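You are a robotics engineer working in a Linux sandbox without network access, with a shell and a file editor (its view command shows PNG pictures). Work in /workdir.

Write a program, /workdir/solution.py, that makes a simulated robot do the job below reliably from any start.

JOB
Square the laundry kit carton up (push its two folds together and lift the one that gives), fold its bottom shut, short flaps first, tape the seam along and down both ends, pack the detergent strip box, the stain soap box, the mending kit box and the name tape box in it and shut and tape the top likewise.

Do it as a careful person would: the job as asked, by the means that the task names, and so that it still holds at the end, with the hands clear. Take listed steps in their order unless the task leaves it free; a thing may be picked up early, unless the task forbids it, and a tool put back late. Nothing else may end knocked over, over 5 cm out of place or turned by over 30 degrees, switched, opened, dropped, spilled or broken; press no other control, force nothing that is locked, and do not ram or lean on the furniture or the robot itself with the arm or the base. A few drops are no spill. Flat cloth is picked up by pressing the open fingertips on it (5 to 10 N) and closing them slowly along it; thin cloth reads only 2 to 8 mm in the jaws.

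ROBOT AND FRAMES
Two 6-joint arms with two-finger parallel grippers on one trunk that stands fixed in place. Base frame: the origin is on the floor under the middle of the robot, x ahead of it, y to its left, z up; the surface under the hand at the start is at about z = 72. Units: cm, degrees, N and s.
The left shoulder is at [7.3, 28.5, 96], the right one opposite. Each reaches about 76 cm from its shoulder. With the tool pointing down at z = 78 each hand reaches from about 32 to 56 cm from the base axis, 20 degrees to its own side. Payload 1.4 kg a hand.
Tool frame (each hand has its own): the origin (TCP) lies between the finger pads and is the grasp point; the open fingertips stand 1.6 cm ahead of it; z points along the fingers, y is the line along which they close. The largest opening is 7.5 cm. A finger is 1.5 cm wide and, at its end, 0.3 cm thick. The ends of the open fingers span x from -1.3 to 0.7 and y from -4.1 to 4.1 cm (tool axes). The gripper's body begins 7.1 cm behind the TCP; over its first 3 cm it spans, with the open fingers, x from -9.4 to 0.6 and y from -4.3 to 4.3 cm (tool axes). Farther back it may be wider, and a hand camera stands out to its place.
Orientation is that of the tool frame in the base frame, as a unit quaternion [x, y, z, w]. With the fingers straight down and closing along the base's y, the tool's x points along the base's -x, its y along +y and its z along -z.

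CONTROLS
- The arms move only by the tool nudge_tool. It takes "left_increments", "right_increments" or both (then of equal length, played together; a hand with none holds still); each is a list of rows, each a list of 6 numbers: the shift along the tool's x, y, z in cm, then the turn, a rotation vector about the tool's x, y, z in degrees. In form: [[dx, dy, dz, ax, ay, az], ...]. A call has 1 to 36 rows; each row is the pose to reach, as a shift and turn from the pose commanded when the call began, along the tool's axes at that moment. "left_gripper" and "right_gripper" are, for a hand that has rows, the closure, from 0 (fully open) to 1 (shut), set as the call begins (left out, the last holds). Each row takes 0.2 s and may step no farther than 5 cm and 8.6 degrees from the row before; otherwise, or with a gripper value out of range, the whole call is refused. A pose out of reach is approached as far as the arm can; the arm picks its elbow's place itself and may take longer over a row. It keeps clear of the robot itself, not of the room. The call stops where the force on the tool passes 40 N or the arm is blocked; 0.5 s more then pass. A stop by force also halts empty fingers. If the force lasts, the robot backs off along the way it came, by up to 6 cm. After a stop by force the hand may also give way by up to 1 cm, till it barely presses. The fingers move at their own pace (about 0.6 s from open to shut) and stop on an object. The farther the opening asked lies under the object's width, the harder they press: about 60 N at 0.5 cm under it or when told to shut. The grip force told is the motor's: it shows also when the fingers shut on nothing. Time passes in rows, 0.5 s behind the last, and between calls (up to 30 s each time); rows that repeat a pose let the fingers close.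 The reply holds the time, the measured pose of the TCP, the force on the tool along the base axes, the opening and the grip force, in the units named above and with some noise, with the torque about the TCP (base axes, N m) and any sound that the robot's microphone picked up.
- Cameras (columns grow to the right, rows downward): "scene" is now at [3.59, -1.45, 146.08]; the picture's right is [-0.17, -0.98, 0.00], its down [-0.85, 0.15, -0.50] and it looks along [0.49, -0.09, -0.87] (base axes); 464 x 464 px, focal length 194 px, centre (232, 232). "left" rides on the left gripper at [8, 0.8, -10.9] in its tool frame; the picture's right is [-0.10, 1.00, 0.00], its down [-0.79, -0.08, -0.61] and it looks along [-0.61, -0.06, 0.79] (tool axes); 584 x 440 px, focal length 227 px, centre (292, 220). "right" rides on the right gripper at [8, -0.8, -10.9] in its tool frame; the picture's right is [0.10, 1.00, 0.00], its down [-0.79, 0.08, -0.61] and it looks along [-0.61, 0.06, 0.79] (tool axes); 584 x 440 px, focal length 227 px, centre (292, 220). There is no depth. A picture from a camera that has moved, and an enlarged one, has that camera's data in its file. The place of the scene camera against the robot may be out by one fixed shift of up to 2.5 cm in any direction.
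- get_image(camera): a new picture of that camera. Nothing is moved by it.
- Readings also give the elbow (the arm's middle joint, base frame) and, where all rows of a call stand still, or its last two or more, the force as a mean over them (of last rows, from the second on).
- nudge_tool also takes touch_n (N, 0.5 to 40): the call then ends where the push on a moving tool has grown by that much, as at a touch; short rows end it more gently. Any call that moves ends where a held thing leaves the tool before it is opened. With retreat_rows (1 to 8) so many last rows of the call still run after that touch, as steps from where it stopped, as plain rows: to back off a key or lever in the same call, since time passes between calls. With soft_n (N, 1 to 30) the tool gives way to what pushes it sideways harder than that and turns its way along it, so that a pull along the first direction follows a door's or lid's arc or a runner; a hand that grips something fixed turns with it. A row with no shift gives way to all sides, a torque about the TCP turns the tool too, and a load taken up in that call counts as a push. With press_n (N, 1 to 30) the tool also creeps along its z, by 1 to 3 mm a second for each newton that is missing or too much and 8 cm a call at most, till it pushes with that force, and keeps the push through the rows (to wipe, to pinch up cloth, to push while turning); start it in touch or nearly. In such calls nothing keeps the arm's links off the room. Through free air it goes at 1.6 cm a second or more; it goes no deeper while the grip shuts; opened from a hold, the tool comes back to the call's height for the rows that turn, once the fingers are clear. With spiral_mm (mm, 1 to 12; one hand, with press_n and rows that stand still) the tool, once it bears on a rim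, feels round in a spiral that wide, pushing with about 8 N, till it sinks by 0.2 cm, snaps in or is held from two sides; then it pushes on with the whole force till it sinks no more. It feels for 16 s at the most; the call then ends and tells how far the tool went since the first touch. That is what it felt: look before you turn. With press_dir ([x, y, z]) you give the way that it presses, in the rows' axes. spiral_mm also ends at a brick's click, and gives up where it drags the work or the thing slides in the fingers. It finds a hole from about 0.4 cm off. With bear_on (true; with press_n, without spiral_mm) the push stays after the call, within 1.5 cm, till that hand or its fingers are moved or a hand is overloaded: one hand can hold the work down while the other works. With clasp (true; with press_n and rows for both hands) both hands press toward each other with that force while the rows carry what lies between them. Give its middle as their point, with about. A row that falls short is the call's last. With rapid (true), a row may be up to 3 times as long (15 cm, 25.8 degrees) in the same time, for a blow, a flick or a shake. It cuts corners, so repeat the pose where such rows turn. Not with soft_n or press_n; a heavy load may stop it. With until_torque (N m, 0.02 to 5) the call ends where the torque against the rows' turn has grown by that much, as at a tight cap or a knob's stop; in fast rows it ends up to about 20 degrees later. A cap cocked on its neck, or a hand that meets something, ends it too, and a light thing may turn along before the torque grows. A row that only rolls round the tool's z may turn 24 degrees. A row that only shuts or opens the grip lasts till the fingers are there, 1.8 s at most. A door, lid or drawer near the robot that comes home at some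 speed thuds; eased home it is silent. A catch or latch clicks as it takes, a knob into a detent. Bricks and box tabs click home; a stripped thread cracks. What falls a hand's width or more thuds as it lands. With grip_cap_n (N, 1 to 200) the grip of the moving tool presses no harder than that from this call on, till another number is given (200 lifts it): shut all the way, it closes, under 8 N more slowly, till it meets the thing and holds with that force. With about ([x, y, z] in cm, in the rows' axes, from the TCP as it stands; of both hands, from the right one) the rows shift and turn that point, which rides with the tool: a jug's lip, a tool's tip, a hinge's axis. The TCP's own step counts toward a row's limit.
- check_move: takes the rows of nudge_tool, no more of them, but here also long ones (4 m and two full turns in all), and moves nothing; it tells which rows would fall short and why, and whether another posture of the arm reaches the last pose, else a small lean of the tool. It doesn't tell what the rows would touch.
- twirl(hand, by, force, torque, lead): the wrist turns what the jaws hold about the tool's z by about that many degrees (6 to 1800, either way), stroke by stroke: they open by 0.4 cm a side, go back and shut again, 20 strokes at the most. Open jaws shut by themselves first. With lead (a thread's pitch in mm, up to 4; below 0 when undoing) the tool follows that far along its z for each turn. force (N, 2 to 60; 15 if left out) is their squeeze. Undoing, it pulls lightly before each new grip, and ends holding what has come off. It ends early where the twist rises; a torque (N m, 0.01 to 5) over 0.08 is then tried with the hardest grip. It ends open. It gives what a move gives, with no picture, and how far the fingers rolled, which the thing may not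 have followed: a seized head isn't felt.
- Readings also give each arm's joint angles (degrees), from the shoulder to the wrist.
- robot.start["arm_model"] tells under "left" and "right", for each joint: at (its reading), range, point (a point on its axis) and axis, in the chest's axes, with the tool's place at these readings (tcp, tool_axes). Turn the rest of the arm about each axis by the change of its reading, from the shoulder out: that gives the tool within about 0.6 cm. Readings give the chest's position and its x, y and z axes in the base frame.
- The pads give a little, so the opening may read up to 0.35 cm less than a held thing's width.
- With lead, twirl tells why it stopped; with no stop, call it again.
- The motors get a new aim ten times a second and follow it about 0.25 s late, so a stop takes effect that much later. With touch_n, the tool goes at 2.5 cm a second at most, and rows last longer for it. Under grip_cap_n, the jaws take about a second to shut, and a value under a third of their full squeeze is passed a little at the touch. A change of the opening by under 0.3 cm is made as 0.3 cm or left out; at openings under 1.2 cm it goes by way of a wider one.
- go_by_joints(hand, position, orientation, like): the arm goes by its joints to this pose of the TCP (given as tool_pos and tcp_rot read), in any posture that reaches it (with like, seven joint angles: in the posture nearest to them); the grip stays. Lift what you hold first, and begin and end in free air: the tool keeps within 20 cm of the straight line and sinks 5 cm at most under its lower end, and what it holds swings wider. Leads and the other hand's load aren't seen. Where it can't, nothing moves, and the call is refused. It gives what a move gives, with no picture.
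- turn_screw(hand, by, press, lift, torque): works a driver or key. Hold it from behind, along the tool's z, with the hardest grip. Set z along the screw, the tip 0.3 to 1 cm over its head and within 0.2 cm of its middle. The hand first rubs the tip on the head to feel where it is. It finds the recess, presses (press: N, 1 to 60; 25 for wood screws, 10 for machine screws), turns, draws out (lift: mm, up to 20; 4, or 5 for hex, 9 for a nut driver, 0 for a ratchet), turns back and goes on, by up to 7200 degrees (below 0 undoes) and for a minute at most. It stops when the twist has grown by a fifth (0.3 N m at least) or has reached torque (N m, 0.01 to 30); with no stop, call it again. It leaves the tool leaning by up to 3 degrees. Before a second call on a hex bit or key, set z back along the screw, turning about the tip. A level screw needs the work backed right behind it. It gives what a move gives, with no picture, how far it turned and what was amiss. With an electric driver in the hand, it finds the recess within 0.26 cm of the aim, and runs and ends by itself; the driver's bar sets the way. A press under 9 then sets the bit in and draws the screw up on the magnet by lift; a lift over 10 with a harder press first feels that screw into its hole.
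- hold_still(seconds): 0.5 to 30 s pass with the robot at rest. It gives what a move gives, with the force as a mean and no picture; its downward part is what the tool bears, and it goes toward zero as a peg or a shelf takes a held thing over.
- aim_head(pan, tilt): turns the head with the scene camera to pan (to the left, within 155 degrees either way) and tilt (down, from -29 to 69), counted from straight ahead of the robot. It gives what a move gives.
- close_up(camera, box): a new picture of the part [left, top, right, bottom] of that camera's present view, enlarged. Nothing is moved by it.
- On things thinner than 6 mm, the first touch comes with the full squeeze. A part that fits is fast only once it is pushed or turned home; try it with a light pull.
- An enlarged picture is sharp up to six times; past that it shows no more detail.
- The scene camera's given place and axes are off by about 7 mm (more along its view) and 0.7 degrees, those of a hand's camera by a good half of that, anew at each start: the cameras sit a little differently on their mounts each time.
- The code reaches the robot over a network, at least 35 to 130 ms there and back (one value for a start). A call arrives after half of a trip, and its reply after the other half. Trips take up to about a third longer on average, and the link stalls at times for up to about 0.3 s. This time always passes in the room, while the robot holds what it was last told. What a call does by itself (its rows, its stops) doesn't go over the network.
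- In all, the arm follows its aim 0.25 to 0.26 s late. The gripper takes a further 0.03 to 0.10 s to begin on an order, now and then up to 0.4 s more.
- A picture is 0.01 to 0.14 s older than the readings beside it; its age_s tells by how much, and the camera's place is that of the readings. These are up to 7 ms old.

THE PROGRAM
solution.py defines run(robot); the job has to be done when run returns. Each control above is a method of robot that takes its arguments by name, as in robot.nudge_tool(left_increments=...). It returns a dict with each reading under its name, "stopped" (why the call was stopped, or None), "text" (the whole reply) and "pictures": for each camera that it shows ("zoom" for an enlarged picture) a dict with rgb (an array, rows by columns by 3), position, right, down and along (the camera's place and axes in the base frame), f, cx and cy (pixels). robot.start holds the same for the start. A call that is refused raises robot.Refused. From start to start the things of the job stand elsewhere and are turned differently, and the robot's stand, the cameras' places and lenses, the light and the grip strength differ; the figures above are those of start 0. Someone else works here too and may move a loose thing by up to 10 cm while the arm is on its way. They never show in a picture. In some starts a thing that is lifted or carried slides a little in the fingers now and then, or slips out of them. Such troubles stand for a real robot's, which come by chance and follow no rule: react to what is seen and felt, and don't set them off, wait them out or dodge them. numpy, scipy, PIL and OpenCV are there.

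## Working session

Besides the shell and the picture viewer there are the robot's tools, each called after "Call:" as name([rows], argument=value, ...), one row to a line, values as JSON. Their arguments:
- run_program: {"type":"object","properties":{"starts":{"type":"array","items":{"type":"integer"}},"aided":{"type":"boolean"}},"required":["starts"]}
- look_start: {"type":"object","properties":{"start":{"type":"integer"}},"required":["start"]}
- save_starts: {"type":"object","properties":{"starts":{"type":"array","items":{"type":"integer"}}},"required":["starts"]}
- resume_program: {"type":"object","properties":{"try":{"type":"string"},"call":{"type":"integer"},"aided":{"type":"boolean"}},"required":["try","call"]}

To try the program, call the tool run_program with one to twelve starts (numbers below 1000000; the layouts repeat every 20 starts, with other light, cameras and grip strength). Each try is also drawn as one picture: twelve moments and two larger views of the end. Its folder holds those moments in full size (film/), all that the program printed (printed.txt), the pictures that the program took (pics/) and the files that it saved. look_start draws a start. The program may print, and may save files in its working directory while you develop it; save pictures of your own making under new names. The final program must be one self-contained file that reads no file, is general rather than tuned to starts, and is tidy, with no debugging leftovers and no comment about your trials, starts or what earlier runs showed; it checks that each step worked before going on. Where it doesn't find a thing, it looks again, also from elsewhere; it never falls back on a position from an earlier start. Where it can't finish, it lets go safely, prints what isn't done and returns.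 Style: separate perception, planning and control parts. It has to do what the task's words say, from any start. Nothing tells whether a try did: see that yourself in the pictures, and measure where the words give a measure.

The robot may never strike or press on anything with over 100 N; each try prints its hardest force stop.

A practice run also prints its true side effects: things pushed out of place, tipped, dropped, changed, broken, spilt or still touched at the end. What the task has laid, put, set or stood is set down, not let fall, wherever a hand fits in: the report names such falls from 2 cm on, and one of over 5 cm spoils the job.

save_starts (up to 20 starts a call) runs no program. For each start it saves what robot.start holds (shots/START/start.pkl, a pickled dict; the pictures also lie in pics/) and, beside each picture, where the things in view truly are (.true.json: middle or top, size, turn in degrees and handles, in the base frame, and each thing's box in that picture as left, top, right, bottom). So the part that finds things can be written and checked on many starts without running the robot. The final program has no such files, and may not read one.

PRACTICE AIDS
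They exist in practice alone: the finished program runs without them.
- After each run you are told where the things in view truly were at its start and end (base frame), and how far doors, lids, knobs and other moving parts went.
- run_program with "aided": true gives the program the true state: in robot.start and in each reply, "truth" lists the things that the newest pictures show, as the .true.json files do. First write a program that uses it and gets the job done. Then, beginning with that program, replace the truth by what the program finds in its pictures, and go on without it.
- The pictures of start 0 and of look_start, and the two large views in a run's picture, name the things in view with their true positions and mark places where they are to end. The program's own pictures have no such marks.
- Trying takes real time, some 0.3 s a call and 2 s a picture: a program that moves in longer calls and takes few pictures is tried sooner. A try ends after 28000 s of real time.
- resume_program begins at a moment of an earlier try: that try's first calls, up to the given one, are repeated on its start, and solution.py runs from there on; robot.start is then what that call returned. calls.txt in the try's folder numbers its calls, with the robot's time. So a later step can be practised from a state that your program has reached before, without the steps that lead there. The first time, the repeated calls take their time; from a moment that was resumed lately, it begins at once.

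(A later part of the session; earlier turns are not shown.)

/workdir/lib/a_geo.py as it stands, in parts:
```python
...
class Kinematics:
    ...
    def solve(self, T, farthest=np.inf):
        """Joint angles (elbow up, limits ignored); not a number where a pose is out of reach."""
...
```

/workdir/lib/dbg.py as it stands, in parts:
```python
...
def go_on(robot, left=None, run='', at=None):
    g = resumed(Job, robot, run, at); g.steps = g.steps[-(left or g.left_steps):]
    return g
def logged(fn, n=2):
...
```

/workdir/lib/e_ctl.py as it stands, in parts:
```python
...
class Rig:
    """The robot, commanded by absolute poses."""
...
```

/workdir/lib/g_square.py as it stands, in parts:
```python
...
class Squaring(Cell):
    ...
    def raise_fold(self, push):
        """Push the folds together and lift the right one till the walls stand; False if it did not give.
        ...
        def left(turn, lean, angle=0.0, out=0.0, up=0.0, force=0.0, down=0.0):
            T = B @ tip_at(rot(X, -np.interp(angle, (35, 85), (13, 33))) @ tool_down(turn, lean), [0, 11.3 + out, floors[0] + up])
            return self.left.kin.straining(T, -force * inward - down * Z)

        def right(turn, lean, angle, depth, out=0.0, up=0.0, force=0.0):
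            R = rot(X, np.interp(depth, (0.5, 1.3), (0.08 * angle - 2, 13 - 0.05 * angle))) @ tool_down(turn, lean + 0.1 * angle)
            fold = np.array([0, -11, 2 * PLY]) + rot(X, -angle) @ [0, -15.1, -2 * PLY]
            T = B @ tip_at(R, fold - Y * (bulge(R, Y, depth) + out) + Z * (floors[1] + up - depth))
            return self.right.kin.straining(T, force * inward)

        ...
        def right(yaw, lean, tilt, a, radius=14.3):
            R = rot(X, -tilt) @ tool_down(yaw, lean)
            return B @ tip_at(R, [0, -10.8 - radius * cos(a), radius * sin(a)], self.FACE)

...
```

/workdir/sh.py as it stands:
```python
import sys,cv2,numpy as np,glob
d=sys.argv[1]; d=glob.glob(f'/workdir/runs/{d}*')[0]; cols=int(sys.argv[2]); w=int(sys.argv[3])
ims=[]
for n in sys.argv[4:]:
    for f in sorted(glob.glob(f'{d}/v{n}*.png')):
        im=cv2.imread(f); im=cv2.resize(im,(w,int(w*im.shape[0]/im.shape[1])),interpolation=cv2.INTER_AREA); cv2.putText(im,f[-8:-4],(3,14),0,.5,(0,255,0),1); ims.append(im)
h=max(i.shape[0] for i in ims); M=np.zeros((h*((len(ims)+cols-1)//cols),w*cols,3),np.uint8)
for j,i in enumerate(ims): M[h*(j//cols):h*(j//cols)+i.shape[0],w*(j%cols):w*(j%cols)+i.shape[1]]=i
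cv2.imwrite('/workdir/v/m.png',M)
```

```bash
cd /workdir; for s in 20 29 30 36; do echo "== $s"; cut -c1-170 runs/130_start$s/log.txt | head -40; done
```

```text
== 20
#25 62s begin | 28,-27/41 2,0,0,0,0 
  relay mendi left 2.9 (0, -1.3, 30, 8) [ 43.   0. -30.]
  relay deter right 1.5 (0, 0, 36, -16) [ 57. -19.  30.]
  confirm detergent strip box 0.66 0.76 [0.7 0. ] 2
#54 126s clear_ | 28,-27/41 2,0,0,0,0 
  shove carto left 3.7 [18.6 10.7  0. ] 6.5 [-52.  10. -97.] 10.0 5.5
  stroke [-0.   0.  -0.6] [2. 0. 3.]
[ 2.4  0.1 -0.4] [7. 2. 6.]
  bring [-0.1 -1.5  0. ] 11 -1.1
  shove carto right 3.3 [-18.6 -10.7   0. ] 2.5 [ 40.  10. -50.] 5.5 3.8
  stroke [-0.2  0.3 -0.8] [ 1. -0.  1.]
[ 0.1 -0.3 -0.7] [-0. -0.  1.]
  bring [-0.5 -1.5  0. ] 16 -0.2
  shove carto right 1.5 [ 0.  12.8  0. ] 2.5 [ 85.  55. 180.] 4.5 2.2
#89 R p=18.1,-22.9,78.6 c=18.1,-22.9,78.6 F=-0,0,0 Lw=2  STOP row 12: the arm would meet the robot's body; short by 1.5 cm a q=[ 19.  42. 117.  69.  70. -68.]
  stroke [0.6 0.1 0. ] [ 0. -0. -1.]
[0.1 0.2 0.2] [-1.  1.  1.]
  bring [ 0.9 -1.4  0. ] 16 1.2
!! limit left [49. 69. 40. 58. 80. 18.]
!! limit left [49. 72. 40. 55. 81. 18.]
!! limit left [51. 75. 40. 49. 75. 22.]
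!! limit left [50. 75. 40. 51. 78. 19.]
!! limit left [48. 67. 40. 60. 80. 16.]
#141 L p=35.7,-14.8,73.2 c=31.8,-22.5,76.3 F=13,21,5 R p=19.2,-46.8,72.6 c=19.2,-46.8,72.6 F=-9,-20,0 Lw=3  STOP ow 8: the arm would meet the robot's body; short by 0.6 c
!! limit left [50. 66. 40. 62. 79. 22.]
#149 296s square | 28,-28/61 2,0,0,0,0 thud
Stopped: the carton cannot be pushed within reach. Not done: square the carton up; stand it on its top flaps; fold the bottom shut; tape the bottom; turn the carton over;
== 29
  fit tape g 0.51 11 (0, 0, 1)
#24 58s begin | 31,-27/45 2,0,0,0,0 
  relay mendi right 1.1 (180, 0, 12, 8) [ 55.  -9. -60.]
#39 99s clear_ | 31,-27/45 2,0,0,0,0 
  shove carto right 2.2 [-7.8 12.8  0. ] 6.5 [ 77.  45. 180.] 10.1 5.0
#42 R p=20.0,-23.6,77.8 c=20.0,-23.6,77.8 F=1,0,-1 Lw=2  STOP row 27: the arm would meet the robot's body; short by 0.8 cm a q=[ 21.  39. 118.  62.  77. -53.]
  stroke [ 0.3  0.2 -0.1] [ 0. -1. -1.]
#52 R p=14.9,-21.3,75.2 c=14.9,-21.3,75.2 F=1,0,-0 Lw=2  STOP ow 7: the arm would meet the robot's body; short by 0.6 cm and q=[ 30.  42. 126.  54.  70. -56.]
[-0.1  0.5  0.2] [-1.  1.  2.]
  bring [2.  1.9 0. ] 17 1.9
!! limit left [43. 69. 39. 58. 80. 18.]
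!! limit left [43. 73. 39. 54. 81. 19.]
!! limit left [43. 73. 39. 54. 81. 19.]
!! limit left [43. 75. 39. 53. 81. 18.]
!! limit left [45. 75. 39. 52. 79. 20.]
!! limit left [45. 75. 39. 51. 77. 21.]
!! limit left [46. 74. 39. 50. 75. 22.]
!! limit left [47. 74. 39. 48. 68. 25.]
!! limit left [48. 74. 39. 45. 64. 27.]
!! limit left [48. 74. 39. 46. 66. 27.]
!! limit left [43. 75. 40. 49. 69. 20.]
!! limit left [46. 74. 39. 50. 75. 22.]
!! limit left [46. 74. 39. 49. 72. 24.]
!! limit left [19. 62. 40. 73. 55. -3.]
!! limit left [42. 60. 39. 65. 72. 30.]
!! limit left [47. 72. 39. 54. 82. 22.]
!! limit left [46. 73. 39. 54. 82. 22.]
!! limit left [46. 75. 39. 52. 82. 22.]
!! limit left [48. 75. 39. 51. 80. 24.]
!! limit left [48. 74. 39. 50. 78. 25.]
!! limit left [49. 74. 39. 49. 76. 26.]
!! limit left [52. 74. 39. 42. 64. 33.]
#107 L p=38.1,-14.1,73.5 c=34.3,-22.2,76.8 F=13,16,4 R p=24.6,-48.1,73.2 c=24.6,-48.1,73.2 F=-7,-17,1 Lw=5  STOP ow 7: the arm would meet the robot's body; short by 0.6 c
!! limit left [48. 66. 39. 61. 80. 24.]
  shove carto right 4.0 [18.6  3.6  0. ] 2.5 [33. 10. 33.] 3.1 1.7
  stroke [ 0.1 -0.  -0.8] [1. 1. 5.]
[ 1.9  1.7 -0.7] [3. 5. 4.]
  bring [ 0.9 -0.   0. ] 21 3.6
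#143 L p=37.4,-12.1,73.5 c=34.1,-22.0,77.6 F=10,16,3 R p=24.6,-46.9,72.9 c=24.6,-46.9,72.9 F=-7,-18,1 Lw=4  STOP ow 6: the arm would meet the robot's body; short by 0.8 c
  shove carto right 4.0 [18.6 -1.8  0. ] 2.5 [31. 10. 31.] 5.6 2.9
== 30
#25 59s begin | 31,-26/45 2,0,0,0,0 
  shove carto left 4.0 [18.6 10.7  0. ] 6.5 [-49.  10. -49.] 10.1 5.3
  stroke [ 0.1  0.1 -0.4] [-0. -0.  4.]
[ 2.4  0.3 -0.2] [5. 1. 5.]
  bring [-0.1 -1.3  0. ] 11 -0.2
  shove carto right 1.8 [-2.6 12.8  0. ] 2.5 [ 74.  45. 180.] 5.4 3.3
  stroke [ 0.1  0.1 -0.2] [-1.  0. -0.]
[-0.3  0.2  0.1] [-1.  1.  1.]
  bring [ 1.4 -1.   0. ] 13 1.5
#68 L p=40.4,-13.8,73.2 c=38.7,-16.1,73.8 F=2,6,2 R p=20.6,-45.9,72.6 c=20.6,-45.9,72.6 F=-2,-3,-1 Lw=2  STOP ow 2: the arm would meet the robot's body; short by 0.5 cm a
#89 L p=40.0,-14.2,73.3 c=38.5,-16.4,73.8 F=6,7,4 R p=20.5,-46.1,72.6 c=20.5,-46.1,72.6 F=-3,-5,0 Lw=2  STOP ow 4: the arm would meet the robot's body; short by 0.7 cm an
#110 L p=39.4,-14.2,73.3 c=38.1,-16.6,73.9 F=6,9,4 R p=20.4,-46.4,72.6 c=20.4,-46.4,72.6 F=-4,-7,-0 Lw=2  STOP ow 4: the arm would meet the robot's body; short by 0.4 cm 
#131 L p=39.5,-14.1,73.3 c=37.9,-16.4,73.9 F=4,8,1 R p=20.2,-46.1,72.8 c=20.2,-46.1,72.8 F=-3,-7,-1 Lw=2  STOP ow 4: the arm would meet the robot's body; short by 0.4 cm 
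#142 300s square | 30,-30/59 2,0,0,0,0 
Stopped: the left hand cannot reach where it is needed. Not done: square the carton up; stand it on its top flaps; fold the bottom shut; tape the bottom; turn the carton 
== 36
#23 50s begin | 41,-12/-72 2,0,0,0,0 
#61 L p=34.8,5.6,73.1 c=34.8,5.6,73.1 F=1,0,0 R p=47.2,-30.0,73.4 c=47.2,-30.0,73.4 F=0,-0,0 Lw=2  STOP in row 12 (left hand): the arm was blocked (hand on something 
#83 L p=34.2,5.8,73.3 c=34.2,5.8,73.3 F=-1,0,0 R p=46.9,-29.7,73.3 c=46.9,-29.7,73.3 F=-2,-1,1 Lw=2  STOP in row 14 (left hand): the arm was blocked (hand on something 
#106 L p=33.2,5.9,73.5 c=33.2,5.9,73.5 F=-0,1,0 R p=46.5,-29.2,73.4 c=46.5,-29.2,73.4 F=-1,-1,0 Lw=2  STOP in row 14 (left hand): the arm was blocked (hand on something 
#129 L p=32.4,6.3,73.4 c=32.4,6.3,73.4 F=-0,1,1 R p=46.4,-28.9,73.4 c=46.4,-28.9,73.4 F=-0,-1,1 Lw=2  STOP in row 15 (left hand): the arm was blocked (hand on something 
#152 L p=32.0,7.3,73.1 c=32.0,7.3,73.1 F=-0,0,0 R p=46.4,-28.8,73.4 c=46.4,-28.8,73.4 F=-0,0,-0 Lw=2  STOP in row 14 (left hand): the arm was blocked; the commanded pose
#175 L p=31.8,7.5,73.0 c=31.8,7.5,73.0 F=-1,1,0 R p=45.9,-28.0,73.3 c=45.9,-28.0,73.3 F=0,-0,0 Lw=2  STOP in row 14 (left hand): the arm was blocked (hand on something 
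#183 326s square | 39,-10/-69 2,0,0,0,0 
Stopped: the carton is not squared up. Not done: square the carton up; stand it on its top flaps; fold the bottom shut; tape the bottom; turn the carton over; pack the fo
```

```bash
cd /workdir && tail -22 runs/130_start39/log.txt | cut -c1-200; cat lib/dbg.py | sed -n 1,157p
```

```text
  pair -99.0 ((-60, 38, -30, 0.9), (0, 28, 0, 0.6))
  pinch 5.0 2.3 16.1
  pinch 7.8 5.8 15.9
  hold [-1.  1.  9.]
[-0. -1. 16.]
  confirm tape gun 0.66 0.68 [0.5 1. ] 2
  width 2.2 [-1. -2.  2.]
the tape gun has slipped out of the fingers; trying again
  fit tape g 0.17 1 (0.375, -0.927, 0)
  fit tape g 0.3 1 (0, 0, 1)
  fit tape g 0.35 1 (0, 0, -1)
  fit tape g 0.4 1 (0.115, 0.993, 0)
  fit tape g 0.4 2 (0, 0, 1)
  fit tape g 0.51 2 (0, 0, -1)
  fit tape g 0.4 2 (0.115, 0.993, 0)
  gun (0.375, -0.927, 0) [  49.  -31. -169.] -7.9 0 [ 31. -39. 146.] [ 0.21 -0.52  0.83]
  topple right 4.0 (-1, 0, 30) {1: np.float64(14.58427475063322), -1: np.float64(10.224937211217075)}
  fit tape g 0.49 1 (0.375, -0.927, 0)
  fit tape g 0.42 1 (0.375, -0.927, 0)
  gun (0, 0, 1) [ 49. -23. 150.] -6.6 0 [ 40. -33.  86.] [0 0 1]
#267 570s tape_e 33,-3,86/-53 Lw=87 | 37,-8/-51 90,90,90,90,90 thud
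Stopped: the tape gun cannot be taken where it lies. Not done: tape the bottom; turn the carton over; pack the four boxes; fold the top shut; tape the top; put the tape gun back.


# ---- development aids (not part of the final program)
import pickle, time
np.set_printoptions(precision=2, suppress=True, linewidth=170)
_call, _play = Rig.call, Rig.play
Rig.n = 0; Rig.VERBOSE = False
def call(self, name, **kw):
    self.n += 1
    r = _call(self, name, **kw)
    self.truth = {t['name'].replace('laundry kit carton', 'c'): t for t in r.get('truth') or []} or getattr(self, 'truth', {})
    return r
def play(self, rows, grip, options):
    for side, way in rows.items():
        k = self.arms[side].kin; q = k.solve(np.array(way)); m = k.margin(q)
        if m.min() < 1.1: print('!! limit', side, q[m.argmin()].round())
    held = self.right.load is not None and isinstance(self.right.held, Gun)
    try: why = _play(self, rows, grip, options)
    finally:
        t = self.truth.get('red tape gun')
        if held and t:
            a, r = self.right, self.reply; F = inv(a.pose @ inv(a.hold)); f = lambda v: ','.join(f'{x:.1f}' for x in v)
            with open('grip.txt', 'a') as o: o.write(f"#{self.n} {r['t']:.0f}s rows={len(rows.get('right', []))} z={a.pose[2, 3]:.0f} up={f(F[:3, 2])} h={f(apply(F, t['handles'][0]))} c={f(apply(F, t['centre']))} F={f(a.force)} ff={r['right_finger_force']} w={a.width} {r.get('heard', '')} {str(r['stopped'] or '')[:90]}\n")
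    if self.VERBOSE or (why and 'touch_n' not in options):
        s = f"#{self.n}"
        for side in rows:
            a = self.arms[side]
            F = inv(getattr(self, 'ref', np.eye(4))); pt = TIP; f = lambda v: ','.join(f'{x:.1f}' for x in v)
            s += f" {side[0].upper()} p={f(apply(F @ a.pose, pt))} c={f(apply(F @ a.aim, pt))} F={','.join(f'{x:.0f}' for x in F[:3, :3] @ a.force)}" + (f" w={a.width}" if a.width > .1 else '')
        s += ''.join(f" {n.split()[1][0].upper()}{n.split()[2][0]}={t['now']:.0f}" for n, t in sorted(self.truth.items()) if 'now' in t and (n == 'c left wall' and abs(t['now'] - 90) > 3 or n.endswith('flap') and abs(t['now'] - self.__dict__.setdefault('was', {}).get(n, 0)) > 3 and not self.was.update({n: t['now']})))
        C = true_frame(self) if getattr(self, 'body', 0) else None
        if C is not None and self.body == 2: s += f" C={f(apply(F, C[:3, 3])[:2])}/{wrapped(heading(F[:3, :3] @ C[:3, 1]), 180):.0f}" + (f" tilt={math.degrees(math.acos(min(1, abs(C[2, 0])))):.0f}" if abs(C[2, 0]) < .999 else '')
        elif C is not None: s += f" C={f(C[:3, 3])} top={f(C[:3, 0])} tilt={math.degrees(math.asin(np.clip(C[2, 0], -1, 1))):.0f} seam={wrapped(heading(C[:3, 1]), 180):.0f}/{math.degrees(math.asin(np.clip(C[2, 1], -1, 1))):.0f}"
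        print(s, self.reply.get('heard', ''), ('STOP ' + why[8:70] + ''.join(f' q={self.arms[s].q.round()}' for s in rows if 'meet' in why)) if why else '')
    return why
Rig.call, Rig.play = call, play
_view_of = Cell.view_of
def view_of(self, camera, picture):
    v = _view_of(self, camera, picture); v.n = self.n
    name = f'v{self.n:03d}{camera[0]}'
    cv2.imwrite(name + '.png', v.rgb[..., ::-1])
    pickle.dump(dict(pic={k: x for k, x in picture.items() if k != 'rgb'}, T=v.T, clear=np.packbits(v.clear), cam=camera, truth=getattr(self, 'truth', {}), board=self.board and self.board.values,
                     carton=self.carton and (self.carton.values, self.carton.stance), posture=getattr(v, 'posture', None), tag=getattr(self, 'tag', '')), open(name + '.pkl', 'wb'))
    return v
Cell.view_of = view_of
SKIP = ('steps', 'robot', 'lenses', 'reply', 'saved')
def flat(o):
    if isinstance(o, (Shape, Arm, Kinematics)): return ('obj', type(o).__name__, flat(o.__dict__))
    if isinstance(o, dict): return {k: flat(v) for k, v in o.items()}
    return o
def unflat(o):
    if isinstance(o, tuple) and len(o) == 3 and isinstance(o[0], str) and o[0] == 'obj':
        x = object.__new__(globals()[o[1]]); x.__dict__.update(unflat(o[2])); return x
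    if isinstance(o, dict): return {k: unflat(v) for k, v in o.items()}
    return o
def mark(self, tag=''):
    self.saved = getattr(self, 'saved', {})
    self.saved[self.n] = pickle.dumps(flat({k: v for k, v in self.__dict__.items() if k not in SKIP + ('left', 'right')}))
    pickle.dump(self.saved, open('state.pkl', 'wb'))
def resumed(cls, robot, run='', at=None):
    import glob, os
    best = []
    for f in [f for f in sorted(glob.glob(f'/workdir/runs/{run}*/state.pkl'))[::-1] if int(f.split('/')[3].split('_')[0]) >= 75][:200]:
        for n, b in pickle.load(open(f, 'rb')).items():
            if at and n != at: continue
            arms = pickle.loads(b)['arms']
            best.append((round(sum(np.abs(a[2]['q'] - a[2]['offsets'] - np.array(robot.start[s + '_joint angles'])[Kinematics.USED]).sum() for s, a in arms.items()), 1), len(best), os.path.dirname(f), n))
    miss, _, d, n = min(best); print('resumed', d[-11:], n, miss)
    class R: start = pickle.load(open(f"/workdir/shots/{int(d.split('start')[1]) % 40}/start.pkl", 'rb'))
    g = cls(R); g.robot = robot; g.saved = pickle.load(open(d + '/state.pkl', 'rb'))
    g.__dict__.update(unflat(pickle.loads(g.saved[n]))); g.left, g.right = g.arms['left'], g.arms['right']
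    for a in g.arms.values(): a.kin.range[2, 0] = Kinematics.STRETCHED + a.offsets[2]; [a.__dict__.setdefault(k, None) for k in ('astray', 'held', 'hold')]
    for o in (g.gun, g.home):
        if o is not None: o.__dict__.setdefault('up', Gun.FLAT)
    for k, v in g.packets.items(): g.packets[k] = Packet(v['x'], v['y'], v['yaw'], k)
    if 'left_tool_pos' in robot.start: g.reply = robot.start
    g.upsets = 0
    if miss > 3:
        for a in g.arms.values(): a.read(robot.start); a.astray = True
    return g
Cell.mark = mark
def true_frame(g):
    loc = {'front': [0, 0, -7.67], 'back': [0, 0, 7.67], 'left': [0, 11.15, 0], 'right': [0, -11.15, 0]}
    a, b = [], []
    for n, t in g.truth.items():
        w = n.split()
        if n == 'c': a.append(loc['front']); b.append(t['centre'])
        elif w[0] == 'c' and w[-1] == 'wall': a.append(loc[w[1]]); b.append(t['centre'])
        elif w[0] == 'c' and w[-1] == 'flap':
            h = (5.05 if w[1] in ('front', 'back') else 4.65) * (1 if w[2] == 'top' else -1)
            a.append(np.add(loc[w[1]], [h, 0, 0])); b.append(t['pivot'])
    if len(a) < 3 or abs(g.truth.get('c left wall', {'now': 90})['now'] - 90) > 20: return None
    a, b = np.array(a, float), np.array(b, float)
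    R = Rotation.align_vectors(b - b.mean(0), a - a.mean(0))[0].as_matrix()
    return pose(R, b.mean(0) - R @ a.mean(0))
def show(g, tag=''):
    C = true_frame(g); s = f"#{g.n} {g.reply['t']:.0f}s {tag}"
    if C is not None: s += f" {C[0, 3]:.0f},{C[1, 3]:.0f},{C[2, 3]:.0f}/{wrapped(heading(C[:3, 1]), 180):.0f}"
    for n, t in sorted(g.truth.items()):
        w = n.split()
        if 'now' in t and (n == 'c left wall' or (w[-1] == 'flap' and abs(t['now']) > 1.5)):
            if abs(t['now'] - g.__dict__.setdefault('shown', {}).get(n, 0)) > 2.5: s += f" {w[1][0].upper()}{w[2][0]}={t['now']:.0f}"; g.shown[n] = t['now']
    if g.carton: s += f" | {g.carton['x']:.0f},{g.carton['y']:.0f}/{wrapped(g.carton['yaw'], 180):.0f} " + ','.join(f'{g.carton[k]:.0f}' for k in ('spread',) + Carton.UPPER)
    s += ' ' + ' '.join(sorted({w for h in g.heard for w in re.findall('rip|snap|thud|crack|click', h)})); g.heard = []
    print(s)
Cell.show = show
_fitted = fitted
def fitted(shape, views, *a, **k):
    r = _fitted(shape, views, *a, **k)
    if r[1] < 0.55 or Rig.VERBOSE: print('  fit', getattr(shape, 'name', type(shape).__name__)[:6], round(r[1], 2), len(views), getattr(shape, 'up', ''))
    return r
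_ranked, _choose_pair = Cell.ranked, choose_pair
def plan(self, side, options, way, least=-0.5, **limits):
    _, left, choice, _ = self.ranked(side, options, way, **limits)[0]
    if left < 1 or Rig.VERBOSE: print('  plan', way.__qualname__.split('.')[1], side, round(left, 1), choice)
    if left < least: raise Failed(f'the {side} arm has no room for its next move')
    return choice
def choose_pair(*a, **k):
    r = _choose_pair(*a, **k)
    if r[0] < 1 or Rig.VERBOSE: print('  pair', round(r[0], 1), r[1:])
    return r
Cell.plan = plan
def steps(g, *names):
    for name in names:
        try: (getattr(g, name) if isinstance(name, str) else name)()
        except Failed as e: print('FAILED', e); g.show(); return False
        g.show(name if isinstance(name, str) else ''); g.mark()
    return True
_move = Rig.move
Rig.SPLIT = False
def move(self, left=None, right=None, **k):
    n = max(len(w) if isinstance(w, list) else 1 for w in (left, right))
    if not Rig.SPLIT or n == 1 or k.get('spin') == 42: return _move(self, left, right, **k)
    for i in range(n):
        why = _move(self, *(w[min(i, len(w) - 1)] if isinstance(w, list) else w for w in (left, right)), **{**k, 'hold': k.get('hold', 0) * (i == n - 1)})
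        if why: return why
Rig.move = move

_persist = Job.persist
def persist(self, step, *a):
    n = self.n
    try: return _persist(self, step, *a)
    finally:
      if self.n > max(n, getattr(self, 'last_shown', 0)) or step is self.steps[0][1]:
        self.n > getattr(self, 'last_shown', 0) and self.show(getattr(step, '__name__', '')[:6]); self.last_shown = self.n; self.left_steps = len(self.steps) - (step is self.steps[0][1]); self.mark()
Job.persist = persist
def go_on(robot, left=None, run='', at=None):
    g = resumed(Job, robot, run, at); g.steps = g.steps[-(left or g.left_steps):]
    return g
def logged(fn, n=2):
    import builtins
    log = open('log.txt', 'w'); say = builtins.print; last = []
    def quiet(*a, **k):
        say(*a, file=log, flush=True); last.append(' '.join(map(str, a))[:150])
    globals()['print'] = quiet
    try: fn()
    finally: say('\n'.join(last[-n:]))
```

```bash
cd /workdir && cat tr.py; python3 tr.py 130_start36 50 63 | cut -c1-220; grep -n "blocked" runs/130_start36/calls.txt | head -3 | cut -c1-400; cat lib/e_ctl.py
```

```text
import pickle,glob,sys
exec(open('/workdir/dry.py').read())
src=open('/workdir/lib/dbg.py').read(); exec(src[src.index('def true_frame'):src.index('def show')])
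run,a,b=sys.argv[1],int(sys.argv[2]),int(sys.argv[3]); last=None
for f in sorted(glob.glob(f'/workdir/runs/{run}*/v*s.pkl'),key=lambda f:int(f.split('/v')[-1][:-5])):
    n=int(f.split('/v')[-1][:-5])
    if a<=n<=b:
        d=pickle.load(open(f,'rb'))
        class G: truth=d['truth']
        C=true_frame(G); c=d['carton']
        if C is None: continue
        fl=' '.join(f"{k.split()[1][0].upper()}{k.split()[2][0]}{t['now']:.0f}" for k,t in sorted(G.truth.items()) if k.endswith('flap') and ('top' in k)==(C[2,0]>.5)) if len(sys.argv)>4 else ''
        s=f"{C[0,3]:.1f},{C[1,3]:.1f},{C[2,3]:.0f}/{wrapped(heading(C[:3,1]),180):.0f} {fl} | {c[1][:3]} "+','.join(f'{c[0][k]:.0f}' for k in ('x','y'))+f"/{wrapped(c[0]['yaw'],180):.0f} "+(','.join(f'{c[0][k]:.0f}' for k in ('spread',)+Carton.UPPER) if fl else '')
        if s!=last: print(n,s)
        last=s


# ======================================================================================
# Control
# ======================================================================================

class Failed(Exception):
    """A step could not be done."""


class Upset(Failed):
    """A step has to be begun afresh: a thing was moved, has slipped or was in the way."""


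class Slip(Upset):
    """A held thing has left the fingers."""


class Refusal(Upset):
    """The robot did not take a call."""


class Arm:
    """One arm's state. Its poses are the true ones: `offsets` is what its joints stand off their readings."""

    def __init__(self, side, start):
        self.side, self.way = side, 1 if side == 'left' else -1
        self.kin = Kinematics(start['arm_model'][side], np.array(start['chest position']))
        self.offsets, self.busy, self.astray = np.zeros(6), False, False
        self.held, self.hold, self.load = None, None, None  # the thing as it lay, the hand's pose on it, balls that fill it
        self.read(start)
        self.aim = self.pose.copy()
        self.mount = inv(self.pose) @ camera_pose(start['pictures'][side])

    def offset(self, T, sign):
        q = self.kin.solve(T)
        moved = self.kin.forward(np.nan_to_num(q) + sign * self.offsets)
        return np.where(np.isnan(q).any(-1)[..., None, None], T, moved)

    def calibrate(self, offsets, mount):
        aim, now = self.offset(np.array([self.aim, self.pose]), -1)
        self.kin.range = self.kin.range + offsets[:, None]
        self.offsets, self.q, self.mount = self.offsets + offsets, self.q + offsets, self.mount @ mount
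        self.aim, self.pose = self.offset(np.array([aim, now]), 1)

    def read(self, reply):
        s = self.side
        self.pose = self.offset(pose(Rotation.from_quat(reply[s + '_tcp_rot']).as_matrix(), reply[s + '_tool_pos']), 1)
        self.force = np.array(reply[s + '_wrist_force'], float)
        self.width = reply[s + '_width']
        self.q = np.array(reply[s + '_joint angles'])[Kinematics.USED] + self.offsets

    @property
    def tip(self):
        return apply(self.pose, TIP)

    def balls(self):
        return self.kin.balls(self.q, self.width, self.load)


class Rig:
    """The robot, commanded by absolute poses."""

    def __init__(self, robot):
        self.robot = robot
        self.left, self.right = Arm('left', robot.start), Arm('right', robot.start)
        self.arms = {'left': self.left, 'right': self.right}
        self.reply = robot.start
        self.heard = []

    def other(self, side):
        return self.right if side == 'left' else self.left

    def call(self, name, **arguments):
        try:
            reply = getattr(self.robot, name)(**arguments)
        except self.robot.Refused as refusal:
            raise Refusal(f'a call was refused ({refusal})') from None
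        if 'left_tool_pos' in reply:
            self.reply = reply
            for arm in self.arms.values():
                arm.read(reply)
        if reply.get('heard'):
            self.heard.append(str(reply['heard']))
        return reply

    def jump(self, side, aim):
        """Send an arm in free air to a near pose by its joints; False if that is refused."""
        arm = self.arms[side]
        told = arm.offset(aim, -1)
        try:
            self.call('go_by_joints', hand=side, position=told[:3, 3].tolist(),
                      orientation=Rotation.from_matrix(told[:3, :3]).as_quat().tolist(), like=self.reply[side + '_joint angles'])
        except Refusal:
            return False
        arm.aim, arm.astray = aim, False
        return True

    def settle(self, side):
        """After a stop, tell an arm in free air its aim afresh, so that the steps that follow count from a known pose."""
        arm = self.arms[side]
        if arm.astray or (arm.load is None and gap(arm.aim, arm.pose)[0] > 2.2):
            if not self.jump(side, arm.kin.reachable(shifted(arm.pose, 0.5 * Z))):
                arm.aim = arm.pose.copy()

    def wait(self, seconds):
        self.call('hold_still', seconds=seconds)

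    def move(self, left=None, right=None, speed=15.0, spin=35.0, grip=None, hold=0, **options):
        """Run the hands through their waypoints together; returns why it stopped early, or None."""
        paths = {side: [self.arms[side].aim, *self.arms[side].kin.reachable(np.reshape(way, (-1, 4, 4)))]
                 for side, way in (('left', left), ('right', right)) if way is not None}
        legs = max(len(path) for path in paths.values())
        paths = {side: path + [path[-1]] * (legs - len(path)) for side, path in paths.items()}
        rows = {side: [] for side in paths}
        for i in range(1, legs):
            gaps = [gap(path[i - 1], path[i]) for path in paths.values()]
            n = max(1, math.ceil(max(max(d / min(0.2 * speed, 4.5), a / min(0.2 * spin, 8.0)) for d, a in gaps) - 1e-6))
            for side, path in paths.items():
                rows[side] += [between(path[i - 1], path[i], (k + 1) / n) for k in range(n)]
        rows = {side: way + [way[-1]] * hold for side, way in rows.items()}
        total = len(next(iter(rows.values())))
        size = math.ceil(total / math.ceil(total / 36))
        for first in range(0, total, size):
            why = self.play({side: way[first:first + size] for side, way in rows.items()}, grip or {}, options)
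            if why:
                return why
        return None

    def reach(self, **arguments):
        """A move that has to get through."""
        if self.move(**arguments):
            raise Upset('an arm was held up')

    def play(self, rows, grip, options):
        arguments = dict(options)
        for side, way in rows.items():
            told = self.arms[side].offset(np.array([self.arms[side].aim] + way), -1)
            for i in range(1, len(told)):
                excess = max(np.divide(gap(told[i - 1], told[i]), (4.9, 8.5)))
                if excess > 1:
                    told[i] = between(told[i - 1], told[i], 1 / excess)
                    way[i - 1] = self.arms[side].offset(told[i], 1)
            steps = inv(told[0]) @ told[1:]
            arguments[side + '_increments'] = np.hstack([steps[:, :3, 3], rotvec(steps[:, :3, :3])]).round(3).tolist()
            if side in grip:
                arguments[side + '_gripper'] = float(np.clip(1 - grip[side] / OPEN, 0, 1))
        reply = self.call('nudge_tool', **arguments)
        short = [key for key in reply if 'out of reach' in key]
        if short:
            self.wait(0.6)
        for side, way in rows.items():
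            arm = self.arms[side]
            if any(side in key for key in short):
                arm.aim, arm.astray = arm.pose.copy(), True
            elif reply['stopped']:
                arm.aim, arm.astray = self.aim_after_stop(arm, [arm.aim] + way, reply['stopped']), True
            else:
                arm.aim = way[-1]
        for arm in self.arms.values():
            gone = f'({arm.side} hand): the held thing left' in str(reply['stopped'])
            if arm.load is not None and (gone or arm.width < 1.0):
                arm.load = None
                raise Slip(f'the {arm.held.name} has slipped out of the fingers')
        return reply['stopped'] or (str(reply[short[0]]) if short else None)

    @staticmethod
    def aim_after_stop(arm, rows, why):
        """After a touch the command lies on the rows, as far along as the tool got; else it lies at the tool."""
        if "on the row's line" not in why:
            return arm.pose.copy()
        last = min(int(re.search(r'row (\d+)', why).group(1)), len(rows) - 1)
        near = [between(rows[i], rows[i + 1], s) for i in range(max(0, last - 4), last) for s in np.linspace(0, 1, 21)]
        return min(near, key=lambda T: np.hypot(*np.multiply(gap(T, arm.pose), (1, 0.1))))

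    def servo(self, left=None, right=None, tries=3, within=0.3, limit=22.0, sideways=False, **options):
        """Bring the soft arms to poses by adding their present lag to the command; True when they got there."""
        goals = {side: T for side, T in (('left', left), ('right', right)) if T is not None}
        for _ in range(tries):
            aims = {}
            for side, T in goals.items():
                arm = self.arms[side]
                lag = arm.aim[:3, 3] - arm.pose[:3, 3]
                if sideways:
                    lag[2] = np.clip(lag[2], -0.8, 1.2)
                aims[side] = pose(arm.aim[:3, :3] @ arm.pose[:3, :3].T @ T[:3, :3], T[:3, 3] + lag)
            if self.move(**aims, **options):
                return False
            misses = [self.arms[side].tip - apply(T, TIP) for side, T in goals.items()]
            if max(np.linalg.norm(miss[:2] if sideways else miss) for miss in misses) < within:
                return True
            if max(np.linalg.norm(self.arms[side].force) for side in goals) > limit:
                break
        return False

    def march(self, left=None, right=None, limit=16.0):
        """Push through waypoints one by one, making up for the arms' lag; False if that took too much force."""
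        ways = {side: way for side, way in (('left', left), ('right', right)) if way is not None}
        for goals in zip(*ways.values()):
            self.servo(**dict(zip(ways, goals)), tries=2, within=0.6, limit=limit, sideways=True, speed=4)
            if self.reply['stopped'] or max(np.linalg.norm(self.arms[side].force) for side in ways) > limit:
                return False
        return True

    def follow(self, side, postures, goal, **options):
        """Move one arm along straight lines of its joints to a pose."""
        kin, way = self.arms[side].kin, []
        for a, b in zip(postures, postures[1:]):
            way += list(kin.forward(np.linspace(a, b, int(np.abs(b - a).max() / 5.5) + 2)[1:]))
        return self.move(**{side: way[:-1] + [goal]}, **{'speed': 22, 'spin': 42, **options})
```

```bash
cd /workdir && sed -n 50,64p runs/130_start36/calls.txt | cut -c1-330; ls runs/130_start36/ | head -30 | tr '\n' ' '; diff lib_bak17/g_square.py lib/g_square.py | grep -n -i -e outward -e drift -e swing | head; ls -d runs/*start36 runs/*start16; head -12 runs/126_start36/log.txt | cut -c1-200
```

```text
50 105.8 s nudge_tool
51 105.9 s close_up
52 105.9 s get_image
53 106.0 s get_image
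54 107.2 s nudge_tool
55 109.3 s nudge_tool
56 111.3 s nudge_tool
57 112.2 s nudge_tool
58 113.8 s nudge_tool
59 115.3 s nudge_tool
60 116.3 s nudge_tool
61 119.6 s nudge_tool
62 121.3 s nudge_tool
63 122.3 s go_by_joints
64 123.0 s go_by_joints
calls.txt film film.png log.txt pics printed.txt solution.py state.pkl v000l.pkl v000l.png v000r.pkl v000r.png v000s.pkl v000s.png v002r.pkl v002r.png v004r.pkl v004r.png v006r.pkl v006r.png v008r.pkl v008r.png v010r.pkl v010r.png v012l.pkl v012l.png v014l.pkl v014l.png v016l.pkl v016l.png runs/067_start36
runs/126_start36
runs/130_start36
#23 47s begin | 41,-12/-72 2,0,0,0,0 
#56 127s square 38,-6,81/-80 Lw=92 | 39,-6/-80 92,0,0,0,0 
  stand right 0.8 [-0. 50. -1. 44.] [-80.  37.  -8.] 1.8
#75 166s stand 36,-7,86/11 Bb=-12 | 36,-7/12 88,0,0,0,0 
  pinch 5.0 7.2 16.0
#158 333s <lambd 36,-9,86/-12 Bb=54 Fb=53 Lb=101 Rb=100 | 37,-9/-12 90,90,52,90,54 
  tape 37 -8 -42 4.0 [ 41. -40.  34.]
  gun (0, 0, 1) [ 42. -49.   3.] 2.9 0 [ 41. -40.  34.] [0 0 1]
  width 2.17 [ 0. -0.  2.]
  pinch 5.0 5.8 15.9
  hold [-1.  0.  8.]
[-1.  1. 17.]ls: cannot access 'runs/*start16': No such file or directory
```

```bash
cd /workdir && sed -n '/^class Kinematics/,$p' lib/a_geo.py; grep -h -o "STOP.*blocked.*" runs/1[12]*/log.txt | cut -c1-90 | sed 's/row [0-9]*/row N/' | sort | uniq -c | sort -rn | head -5
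```

```text
class Kinematics:
    """One arm in the base frame: yaw, three pitches, wrist yaw and roll. Takes arrays of postures and poses."""
    USED = [0, 1, 3, 4, 5, 6]
    STRAIGHT = np.array([0.0, 0.0, 90.0, 0.0, 90.0, 0.0])
    STRETCHED = 37.5  # the elbow's least angle
    STIFFNESS = np.array([3.5, 4.5, 4.5, 0.28, 0.27, 0.13])  # N m per degree

    def __init__(self, model, chest):
        self.range = np.array(model['range'], float)[self.USED]
        self.range[2, 0] = self.STRETCHED
        self.anchor(np.array(model['at'])[self.USED], np.array(model['point'])[self.USED] + chest,
                    unit([model['axis'][i] for i in self.USED]),
                    pose(squared(np.array(model['tool_axes']).T), np.array(model['tcp']) + chest))
        self.anchor(self.STRAIGHT, *self.chain(self.STRAIGHT))
        p, a = self.points, self.axes
        self.base, self.shoulder = p[0, :2], np.array([p[1, 0] - p[0, 0], p[1, 2]])
        self.upper, self.fore = (np.linalg.norm((p[i + 1] - p[i])[::2]) for i in (1, 2))
        self.fore_rise = math.atan2(p[3, 2] - p[2, 2], p[3, 0] - p[2, 0])
        self.wrist = p[4, 0] - p[3, 0]
        self.wrist_in_tool = apply(inv(self.home), [p[4, 0], p[3, 1], p[3, 2]])
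        self.signs = np.sign([a[0, 2], a[4, 2], a[5, 0]])
        shoulder, elbow, wrist = (np.array([p[i, 0], p[0, 1], p[i, 2]]) for i in (1, 2, 3))
        root = np.array([elbow[0], elbow[1], wrist[2]])
        self.links = [(3, np.array([[*(wrist + self.wrist * X + 5.5 * Z), 3.6], [*(wrist + 2 * X + 2 * Z), 3.8]])),
                      (2, np.array([[*(wrist + (root - wrist) * s), r]
                                    for s, r in ((0, 4.0), (0.25, 4.6), (0.5, 5.4), (0.75, 6.0), (1, 6.8))])),
                      (1, np.array([[*elbow, 7.2], [*((elbow + shoulder) / 2), 5.5]]))]

    def anchor(self, at, points, axes, home):
        self.at, self.points, self.axes, self.home = at, points, axes, home
        self.skew = np.array([np.cross(np.eye(3), axis) for axis in axes])

    def motions(self, q):
        """How each link has moved from the anchor posture."""
        a = np.radians(np.asarray(q, float) - self.at)[..., None, None]
        R = np.eye(3) + np.sin(a) * self.skew + (1 - np.cos(a)) * (self.skew @ self.skew)
        M = np.zeros(R.shape[:-2] + (4, 4))
        M[..., :3, :3], M[..., :3, 3], M[..., 3, 3] = R, self.points - (R @ self.points[..., None])[..., 0], 1
        for i in range(1, 6):
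            M[..., i, :, :] = M[..., i - 1, :, :] @ M[..., i, :, :]
        return M

    def chain(self, q):
        """A point on each joint's axis, the axes and the tool's pose in one posture."""
        M = self.motions(q)
        points = (M[:, :3, :3] @ self.points[..., None])[..., 0] + M[:, :3, 3]
        return points, (M[:, :3, :3] @ self.axes[..., None])[..., 0], M[5] @ self.home

    def forward(self, q):
        return self.motions(q)[..., 5, :, :] @ self.home

    def solve(self, T, farthest=np.inf):
        """Joint angles (elbow up, limits ignored); not a number where a pose is out of reach."""
        T = np.asarray(T, float)
        w = T[..., :3, :3] @ self.wrist_in_tool + T[..., :3, 3]
        dx, dy = w[..., 0] - self.base[0], w[..., 1] - self.base[1]
        yaw = np.arctan2(dy, dx)
        c, s = np.cos(yaw), np.sin(yaw)
        (xa, xb, xc), (za, zb, zc) = ((c * T[..., 0, i] + s * T[..., 1, i], c * T[..., 1, i] - s * T[..., 0, i],
                                       T[..., 2, i]) for i in (0, 2))
        pitch, side = np.arctan2(-zc, za), np.arcsin(np.clip(zb, -1, 1))
        cp, sp = np.cos(pitch), np.sin(pitch)
        roll = np.arctan2(xb * np.cos(side) - (xa * cp - xc * sp) * np.sin(side), -(xa * sp + xc * cp))
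        r, h = np.hypot(dx, dy) - self.wrist * cp - self.shoulder[0], w[..., 2] + self.wrist * sp - self.shoulder[1]
        d = np.minimum(np.hypot(r, h), farthest)
        r, h = r * d / np.hypot(r, h), h * d / np.hypot(r, h)
        with np.errstate(invalid='ignore'):
            lift = np.arctan2(h, r) + np.arccos((self.upper ** 2 + d * d - self.fore ** 2) / (2 * self.upper * d))
            lift = (lift + np.pi / 2) % (2 * np.pi) - np.pi / 2
            shoulder = np.pi / 2 - lift
            elbow = self.fore_rise - np.arctan2(h - self.upper * np.sin(lift), r - self.upper * np.cos(lift)) - shoulder
            bend = (pitch - shoulder - elbow + np.pi) % (2 * np.pi) - np.pi
        a, b, c = self.signs
        return self.STRAIGHT + np.degrees(np.stack([a * yaw, shoulder, elbow, bend, b * side, c * roll], -1))

    def margin(self, q):
        """Degrees left to the nearest joint limit."""
        return np.nan_to_num(np.minimum(q - self.range[:, 0], self.range[:, 1] - q).min(-1), nan=-180.0)

    def reachable(self, T):
        """Poses, each replaced by one near it if it lies beyond the arm's limits."""
        points = self.chain([0, 0, self.range[2, 0] + 1, 0, 90, 0])[0]
        q = np.clip(self.solve(T, np.linalg.norm((points[3] - points[1])[::2])), self.range[:, 0] + 1, self.range[:, 1] - 1)
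        return np.where(((self.margin(self.solve(T)) > 1) | np.isnan(q).any(-1))[..., None, None], T, self.forward(np.nan_to_num(q)))

    def balls(self, q, opening=0.0, load=None):
        """Balls that fill the hand, the arm and what it holds."""
        M = self.motions(np.nan_to_num(q))
        tool = M[..., 5, :, :] @ self.home
        parts = [placed(tool, hand_balls(opening))] + [placed(M[..., i, :, :], balls) for i, balls in self.links]
        return np.concatenate(parts + ([] if load is None else [placed(tool, load)]), -2)

    def straining(self, T, force, point=TIP):
        """The pose to command so that the soft arm stands at T and pushes with a force at a point of the tool."""
        q = self.solve(T)
        if np.isnan(q).any():
            return T
        points, axes, tool = self.chain(q)
        torques = np.cross(axes, apply(T, point) - points) @ np.asarray(force, float) / 100
        return self.forward(q + torques / self.STIFFNESS) @ inv(tool) @ T
```

```bash
cd /workdir && cat > lib/x3.py <<'E'


def run(robot):
    def body():
        g = go_on(robot, 9, '130')
        _p = g.play
        def play(rows, grip, options):
            try: return _p(rows, grip, options)
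            finally:
                if g.reply['stopped']: print('   WHY', g.reply['stopped'][:600], g.left.q.round(), g.right.q.round())
        g.play = play
        Rig.VERBOSE = True
        g.raise_fold(28)
    logged(body)
E
./mkj x3; python3 sh.py 130_start36 3 500 51 52 53
```

```text
Traceback (most recent call last):
  File "/workdir/sh.py", line 7, in <module>
    h=max(i.shape[0] for i in ims); M=np.zeros((h*((len(ims)+cols-1)//cols),w*cols,3),np.uint8)
ValueError: max() iterable argument is empty
```

Call:
resume_program(try="130_start36", call=23, aided=true)

```text
start 36: the program ran to its end; ended at 79 s after 17 calls; force stops 0; side effects: none; picture: runs/131_start36/film.png
truly, at the start (base frame, cm): laundry kit carton middle [38.6, -5.7, 73.1], turned -73.0 degrees; detergent strip box middle [50.6, 13.1, 74.3], turned -179.0 degrees; laundry kit carton inside top [34.3, -6.9, 80.7], turned -73.0 degrees; stain soap box middle [44.6, 23.1, 74.4], turned 128.0 degrees; mending kit box middle [30.4, 25.0, 74.0], turned 115.0 degrees; name tape box middle [29.9, 12.9, 74.1], turned -91.0 degrees; laundry kit carton left bottom flap middle [29.5, -4.7, 73.7], turned to 0.0 degrees (shut 90.0, open 0.0); laundry kit carton front bottom flap middle [30.1, -8.2, 73.1], turned to 0.0 degrees (shut 90.0, open 0.0); laundry kit carton left wall middle [37.6, -2.3, 73.7], turned to 2.0 degrees (shut 90.0, open 0.0); black work board middle [36.7, -17.0, 72.4], turned -88.0 degrees; laundry kit carton back bottom flap middle [34.4, -22.6, 74.0], turned to 0.0 degrees (shut 90.0, open 0.0); laundry kit carton left top flap middle [45.7, 0.2, 73.7], turned to 0.0 degrees (shut 90.0, open 0.0); laundry kit carton back wall middle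 [42.9, -20.0, 74.0], turned to 178.0 degrees (shut 90.0, open 0.0); laundry kit carton front top flap middle [47.1, -3.1, 73.1], turned to 0.0 degrees (shut 90.0, open 0.0); laundry kit carton right bottom flap middle [35.8, -25.8, 73.3], turned to -0.0 degrees (shut 90.0, open 0.0); laundry kit carton back top flap middle [51.4, -17.5, 74.0], turned to 0.0 degrees (shut 90.0, open 0.0)
truly, at the end (base frame, cm): laundry kit carton middle [38.5, -5.6, 73.1], turned -73.0 degrees; detergent strip box middle [50.6, 13.1, 74.3], turned -179.0 degrees; laundry kit carton inside top [34.2, -6.9, 80.7], turned -73.0 degrees; stain soap box middle [44.6, 23.1, 74.4], turned 128.0 degrees; mending kit box middle [30.4, 25.0, 74.0], turned 115.0 degrees; name tape box middle [29.9, 12.9, 74.1], turned -91.0 degrees; laundry kit carton left wall middle [37.4, -2.3, 73.7], turned to 2.0 degrees (shut 90.0, open 0.0); laundry kit carton right wall middle [43.8, -23.4, 73.3], turned to 2.0 degrees (shut 90.0, open 0.0); laundry kit carton left bottom flap middle [29.3, -4.7, 73.7], turned to 0.0 degrees (shut 90.0, open 0.0); laundry kit carton left top flap middle [45.6, 0.2, 73.7], turned to 0.0 degrees (shut 90.0, open 0.0); laundry kit carton right bottom flap middle [35.6, -25.8, 73.3], turned to -0.0 degrees (shut 90.0, open 0.0); laundry kit carton back wall middle [42.7, -20.0, 74.0], turned to 178.0 degrees (shut 90.0, open 0.0); laundry kit carton back bottom flap middle [34.2, -22.5, 74.0], turned to 0.0 degrees (shut 90.0, open 0.0); laundry kit carton front bottom flap middle [29.9, -8.2, 73.1], turned to 0.0 degrees (shut 90.0, open 0.0); laundry kit carton back top flap middle [51.3, -17.4, 74.0], turned to 0.0 degrees (shut 90.0, open 0.0); laundry kit carton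 front top flap middle [47.0, -3.1, 73.1], turned to 0.1 degrees (shut 90.0, open 0.0)
truly, parts that move: laundry kit carton left bottom flap turns from 90 (shut) to 0 (open) degrees: 0 at the start, 0 to 0 on the way, 0 at the end; laundry kit carton front bottom flap turns from 90 (shut) to 0 (open) degrees: 0 at the start, 0 to 0 on the way, 0 at the end; laundry kit carton left wall turns from 90 (shut) to 0 (open) degrees: 2 at the start, 2 to 2.4 on the way, 2 at the end; laundry kit carton back bottom flap turns from 90 (shut) to 0 (open) degrees: 0 at the start, 0 to 0 on the way, 0 at the end; laundry kit carton left top flap turns from 90 (shut) to 0 (open) degrees: 0 at the start, 0 to 0 on the way, 0 at the end; laundry kit carton back wall turns from 90 (shut) to 0 (open) degrees: 178 at the start, 177.7 to 178 on the way, 178 at the end; laundry kit carton front top flap turns from 90 (shut) to 0 (open) degrees: 0 at the start, 0 to 0.1 on the way, 0.1 at the end; laundry kit carton right bottom flap turns from 90 (shut) to 0 (open) degrees: -0 at the start, -0 to -0 on the way, -0 at the end
#39 L p=35.6,5.5,72.8 c=35.9,5.1,73.0 F=-1,1,2 R p=47.1,-30.7,73.5 c=47.0,-30.5,73.4 F=-1,0,0 Lw=2  
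#40 L p=35.3,6.9,79.8 c=35.2,6.9,79.8 F=0,1,-0 R p=47.5,-32.3,80.3 c=47.6,-32.1,80.5 F=1,-1,-1 Lw=2
```

```bash
cd /workdir && cut -c1-700 runs/131_start36/log.txt | tail -18
```

```text
  plan raise_fold left 2.5 (0, 10)
  plan raise_fold right 4.0 (0, 15)
#24 L p=35.3,6.6,77.9 c=35.3,6.6,77.9 F=1,-1,0 R p=47.1,-31.8,78.1 c=47.4,-31.8,77.9 F=-2,-1,0 Lw=2  
#28 L p=35.6,6.6,75.1 c=35.4,6.6,74.9 F=-0,1,1 R p=47.6,-31.8,74.9 c=47.7,-31.7,74.8 F=-1,1,1 Lw=2  
#29 L p=35.1,6.6,74.8 c=35.1,6.5,74.8 F=1,-0,-1 R p=47.6,-31.8,74.9 c=47.5,-31.7,74.9 F=-1,0,0 Lw=2  
#30 L p=35.1,6.6,72.8 c=35.1,6.5,72.8 F=0,-0,4 Lw=2  STOP in row 7 (left hand): the force on the tool changed by as much
   WHY stopped in row 7 (left hand): the force on the tool changed by as much as was asked; the commanded pose now lies on the row's line, as far along as the tool got [ 34.  34. 121.   8.  89.  52.] [ -2.  40. 102.  23.  87. -20.]
#31 R p=47.6,-31.8,73.2 c=47.5,-31.7,73.2 F=1,-0,4 Lw=2  STOP in row 7 (right hand): the force on the tool changed by as muc
   WHY stopped in row 7 (right hand): the force on the tool changed by as much as was asked; the commanded pose now lies on the row's line, as far along as the tool got [ 34.  34. 121.   8.  90.  53.] [ -2.  42. 102.  21.  87. -20.]
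#32 L p=35.3,6.7,72.8 c=35.1,6.8,72.7 F=-1,0,2 R p=47.6,-31.7,73.3 c=47.4,-31.6,73.3 F=2,0,2 Lw=2  
#33 L p=35.8,5.2,73.1 c=36.1,4.8,73.1 F=-1,1,1 R p=47.3,-30.5,73.3 c=46.5,-29.6,73.2 F=2,-2,3 Lw=2  
#34 L p=35.9,5.0,73.3 c=37.6,2.2,74.4 F=-4,8,1 R p=46.9,-30.2,73.4 c=45.4,-27.5,73.3 F=1,-8,-0 Lw=2  
#35 L p=35.9,5.0,73.3 c=37.6,2.2,74.4 F=-4,9,1 R p=46.9,-30.2,73.4 c=45.4,-27.5,73.3 F=2,-9,-1 Lw=2  
#36 L p=35.8,4.7,73.4 c=40.5,-3.7,78.6 F=-7,25,2 R p=46.7,-29.4,73.2 c=42.1,-22.3,73.9 F=7,-25,1 Lw=2  
#37 L p=35.8,4.8,73.4 c=40.5,-3.7,78.6 F=-8,25,3 R p=46.8,-29.2,75.5 c=42.0,-22.0,76.3 F=7,-24,1 Lw=2  
#38 L p=35.6,5.4,73.2 c=37.5,2.3,74.6 F=-3,10,7 R p=46.9,-28.0,82.9 c=44.4,-24.2,82.8 F=4,-12,2 Lw=2  
#39 L p=35.6,5.5,72.8 c=35.9,5.1,73.0 F=-1,1,2 R p=47.1,-30.7,73.5 c=47.0,-30.5,73.4 F=-1,0,0 Lw=2  
#40 L p=35.3,6.9,79.8 c=35.2,6.9,79.8 F=0,1,-0 R p=47.5,-32.3,80.3 c=47.6,-32.1,80.5 F=1,-1,-1 Lw=2  
```

```bash
cd /workdir && cat > lib/x3.py <<'E'


def run(robot):
    def body():
        g = go_on(robot, 9, '130')
        _p = g.play
        def play(rows, grip, options):
            try: return _p(rows, grip, options)
            finally:
                if g.reply['stopped'] and 'touch_n' not in options:
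                    print('   WHY', g.reply['stopped'][:600], g.left.q.round(), g.right.q.round())
                    for T in rows['left']: print(g.left.kin.solve(T).round(1))
                else: print('      dq', *[(a.kin.solve(a.aim) - a.q).round() for a in g.arms.values()])
        g.play = play
        Rig.VERBOSE = True
        g.raise_fold(34)
    logged(body)
E
./mkj x3
```

```text
(no output)
```

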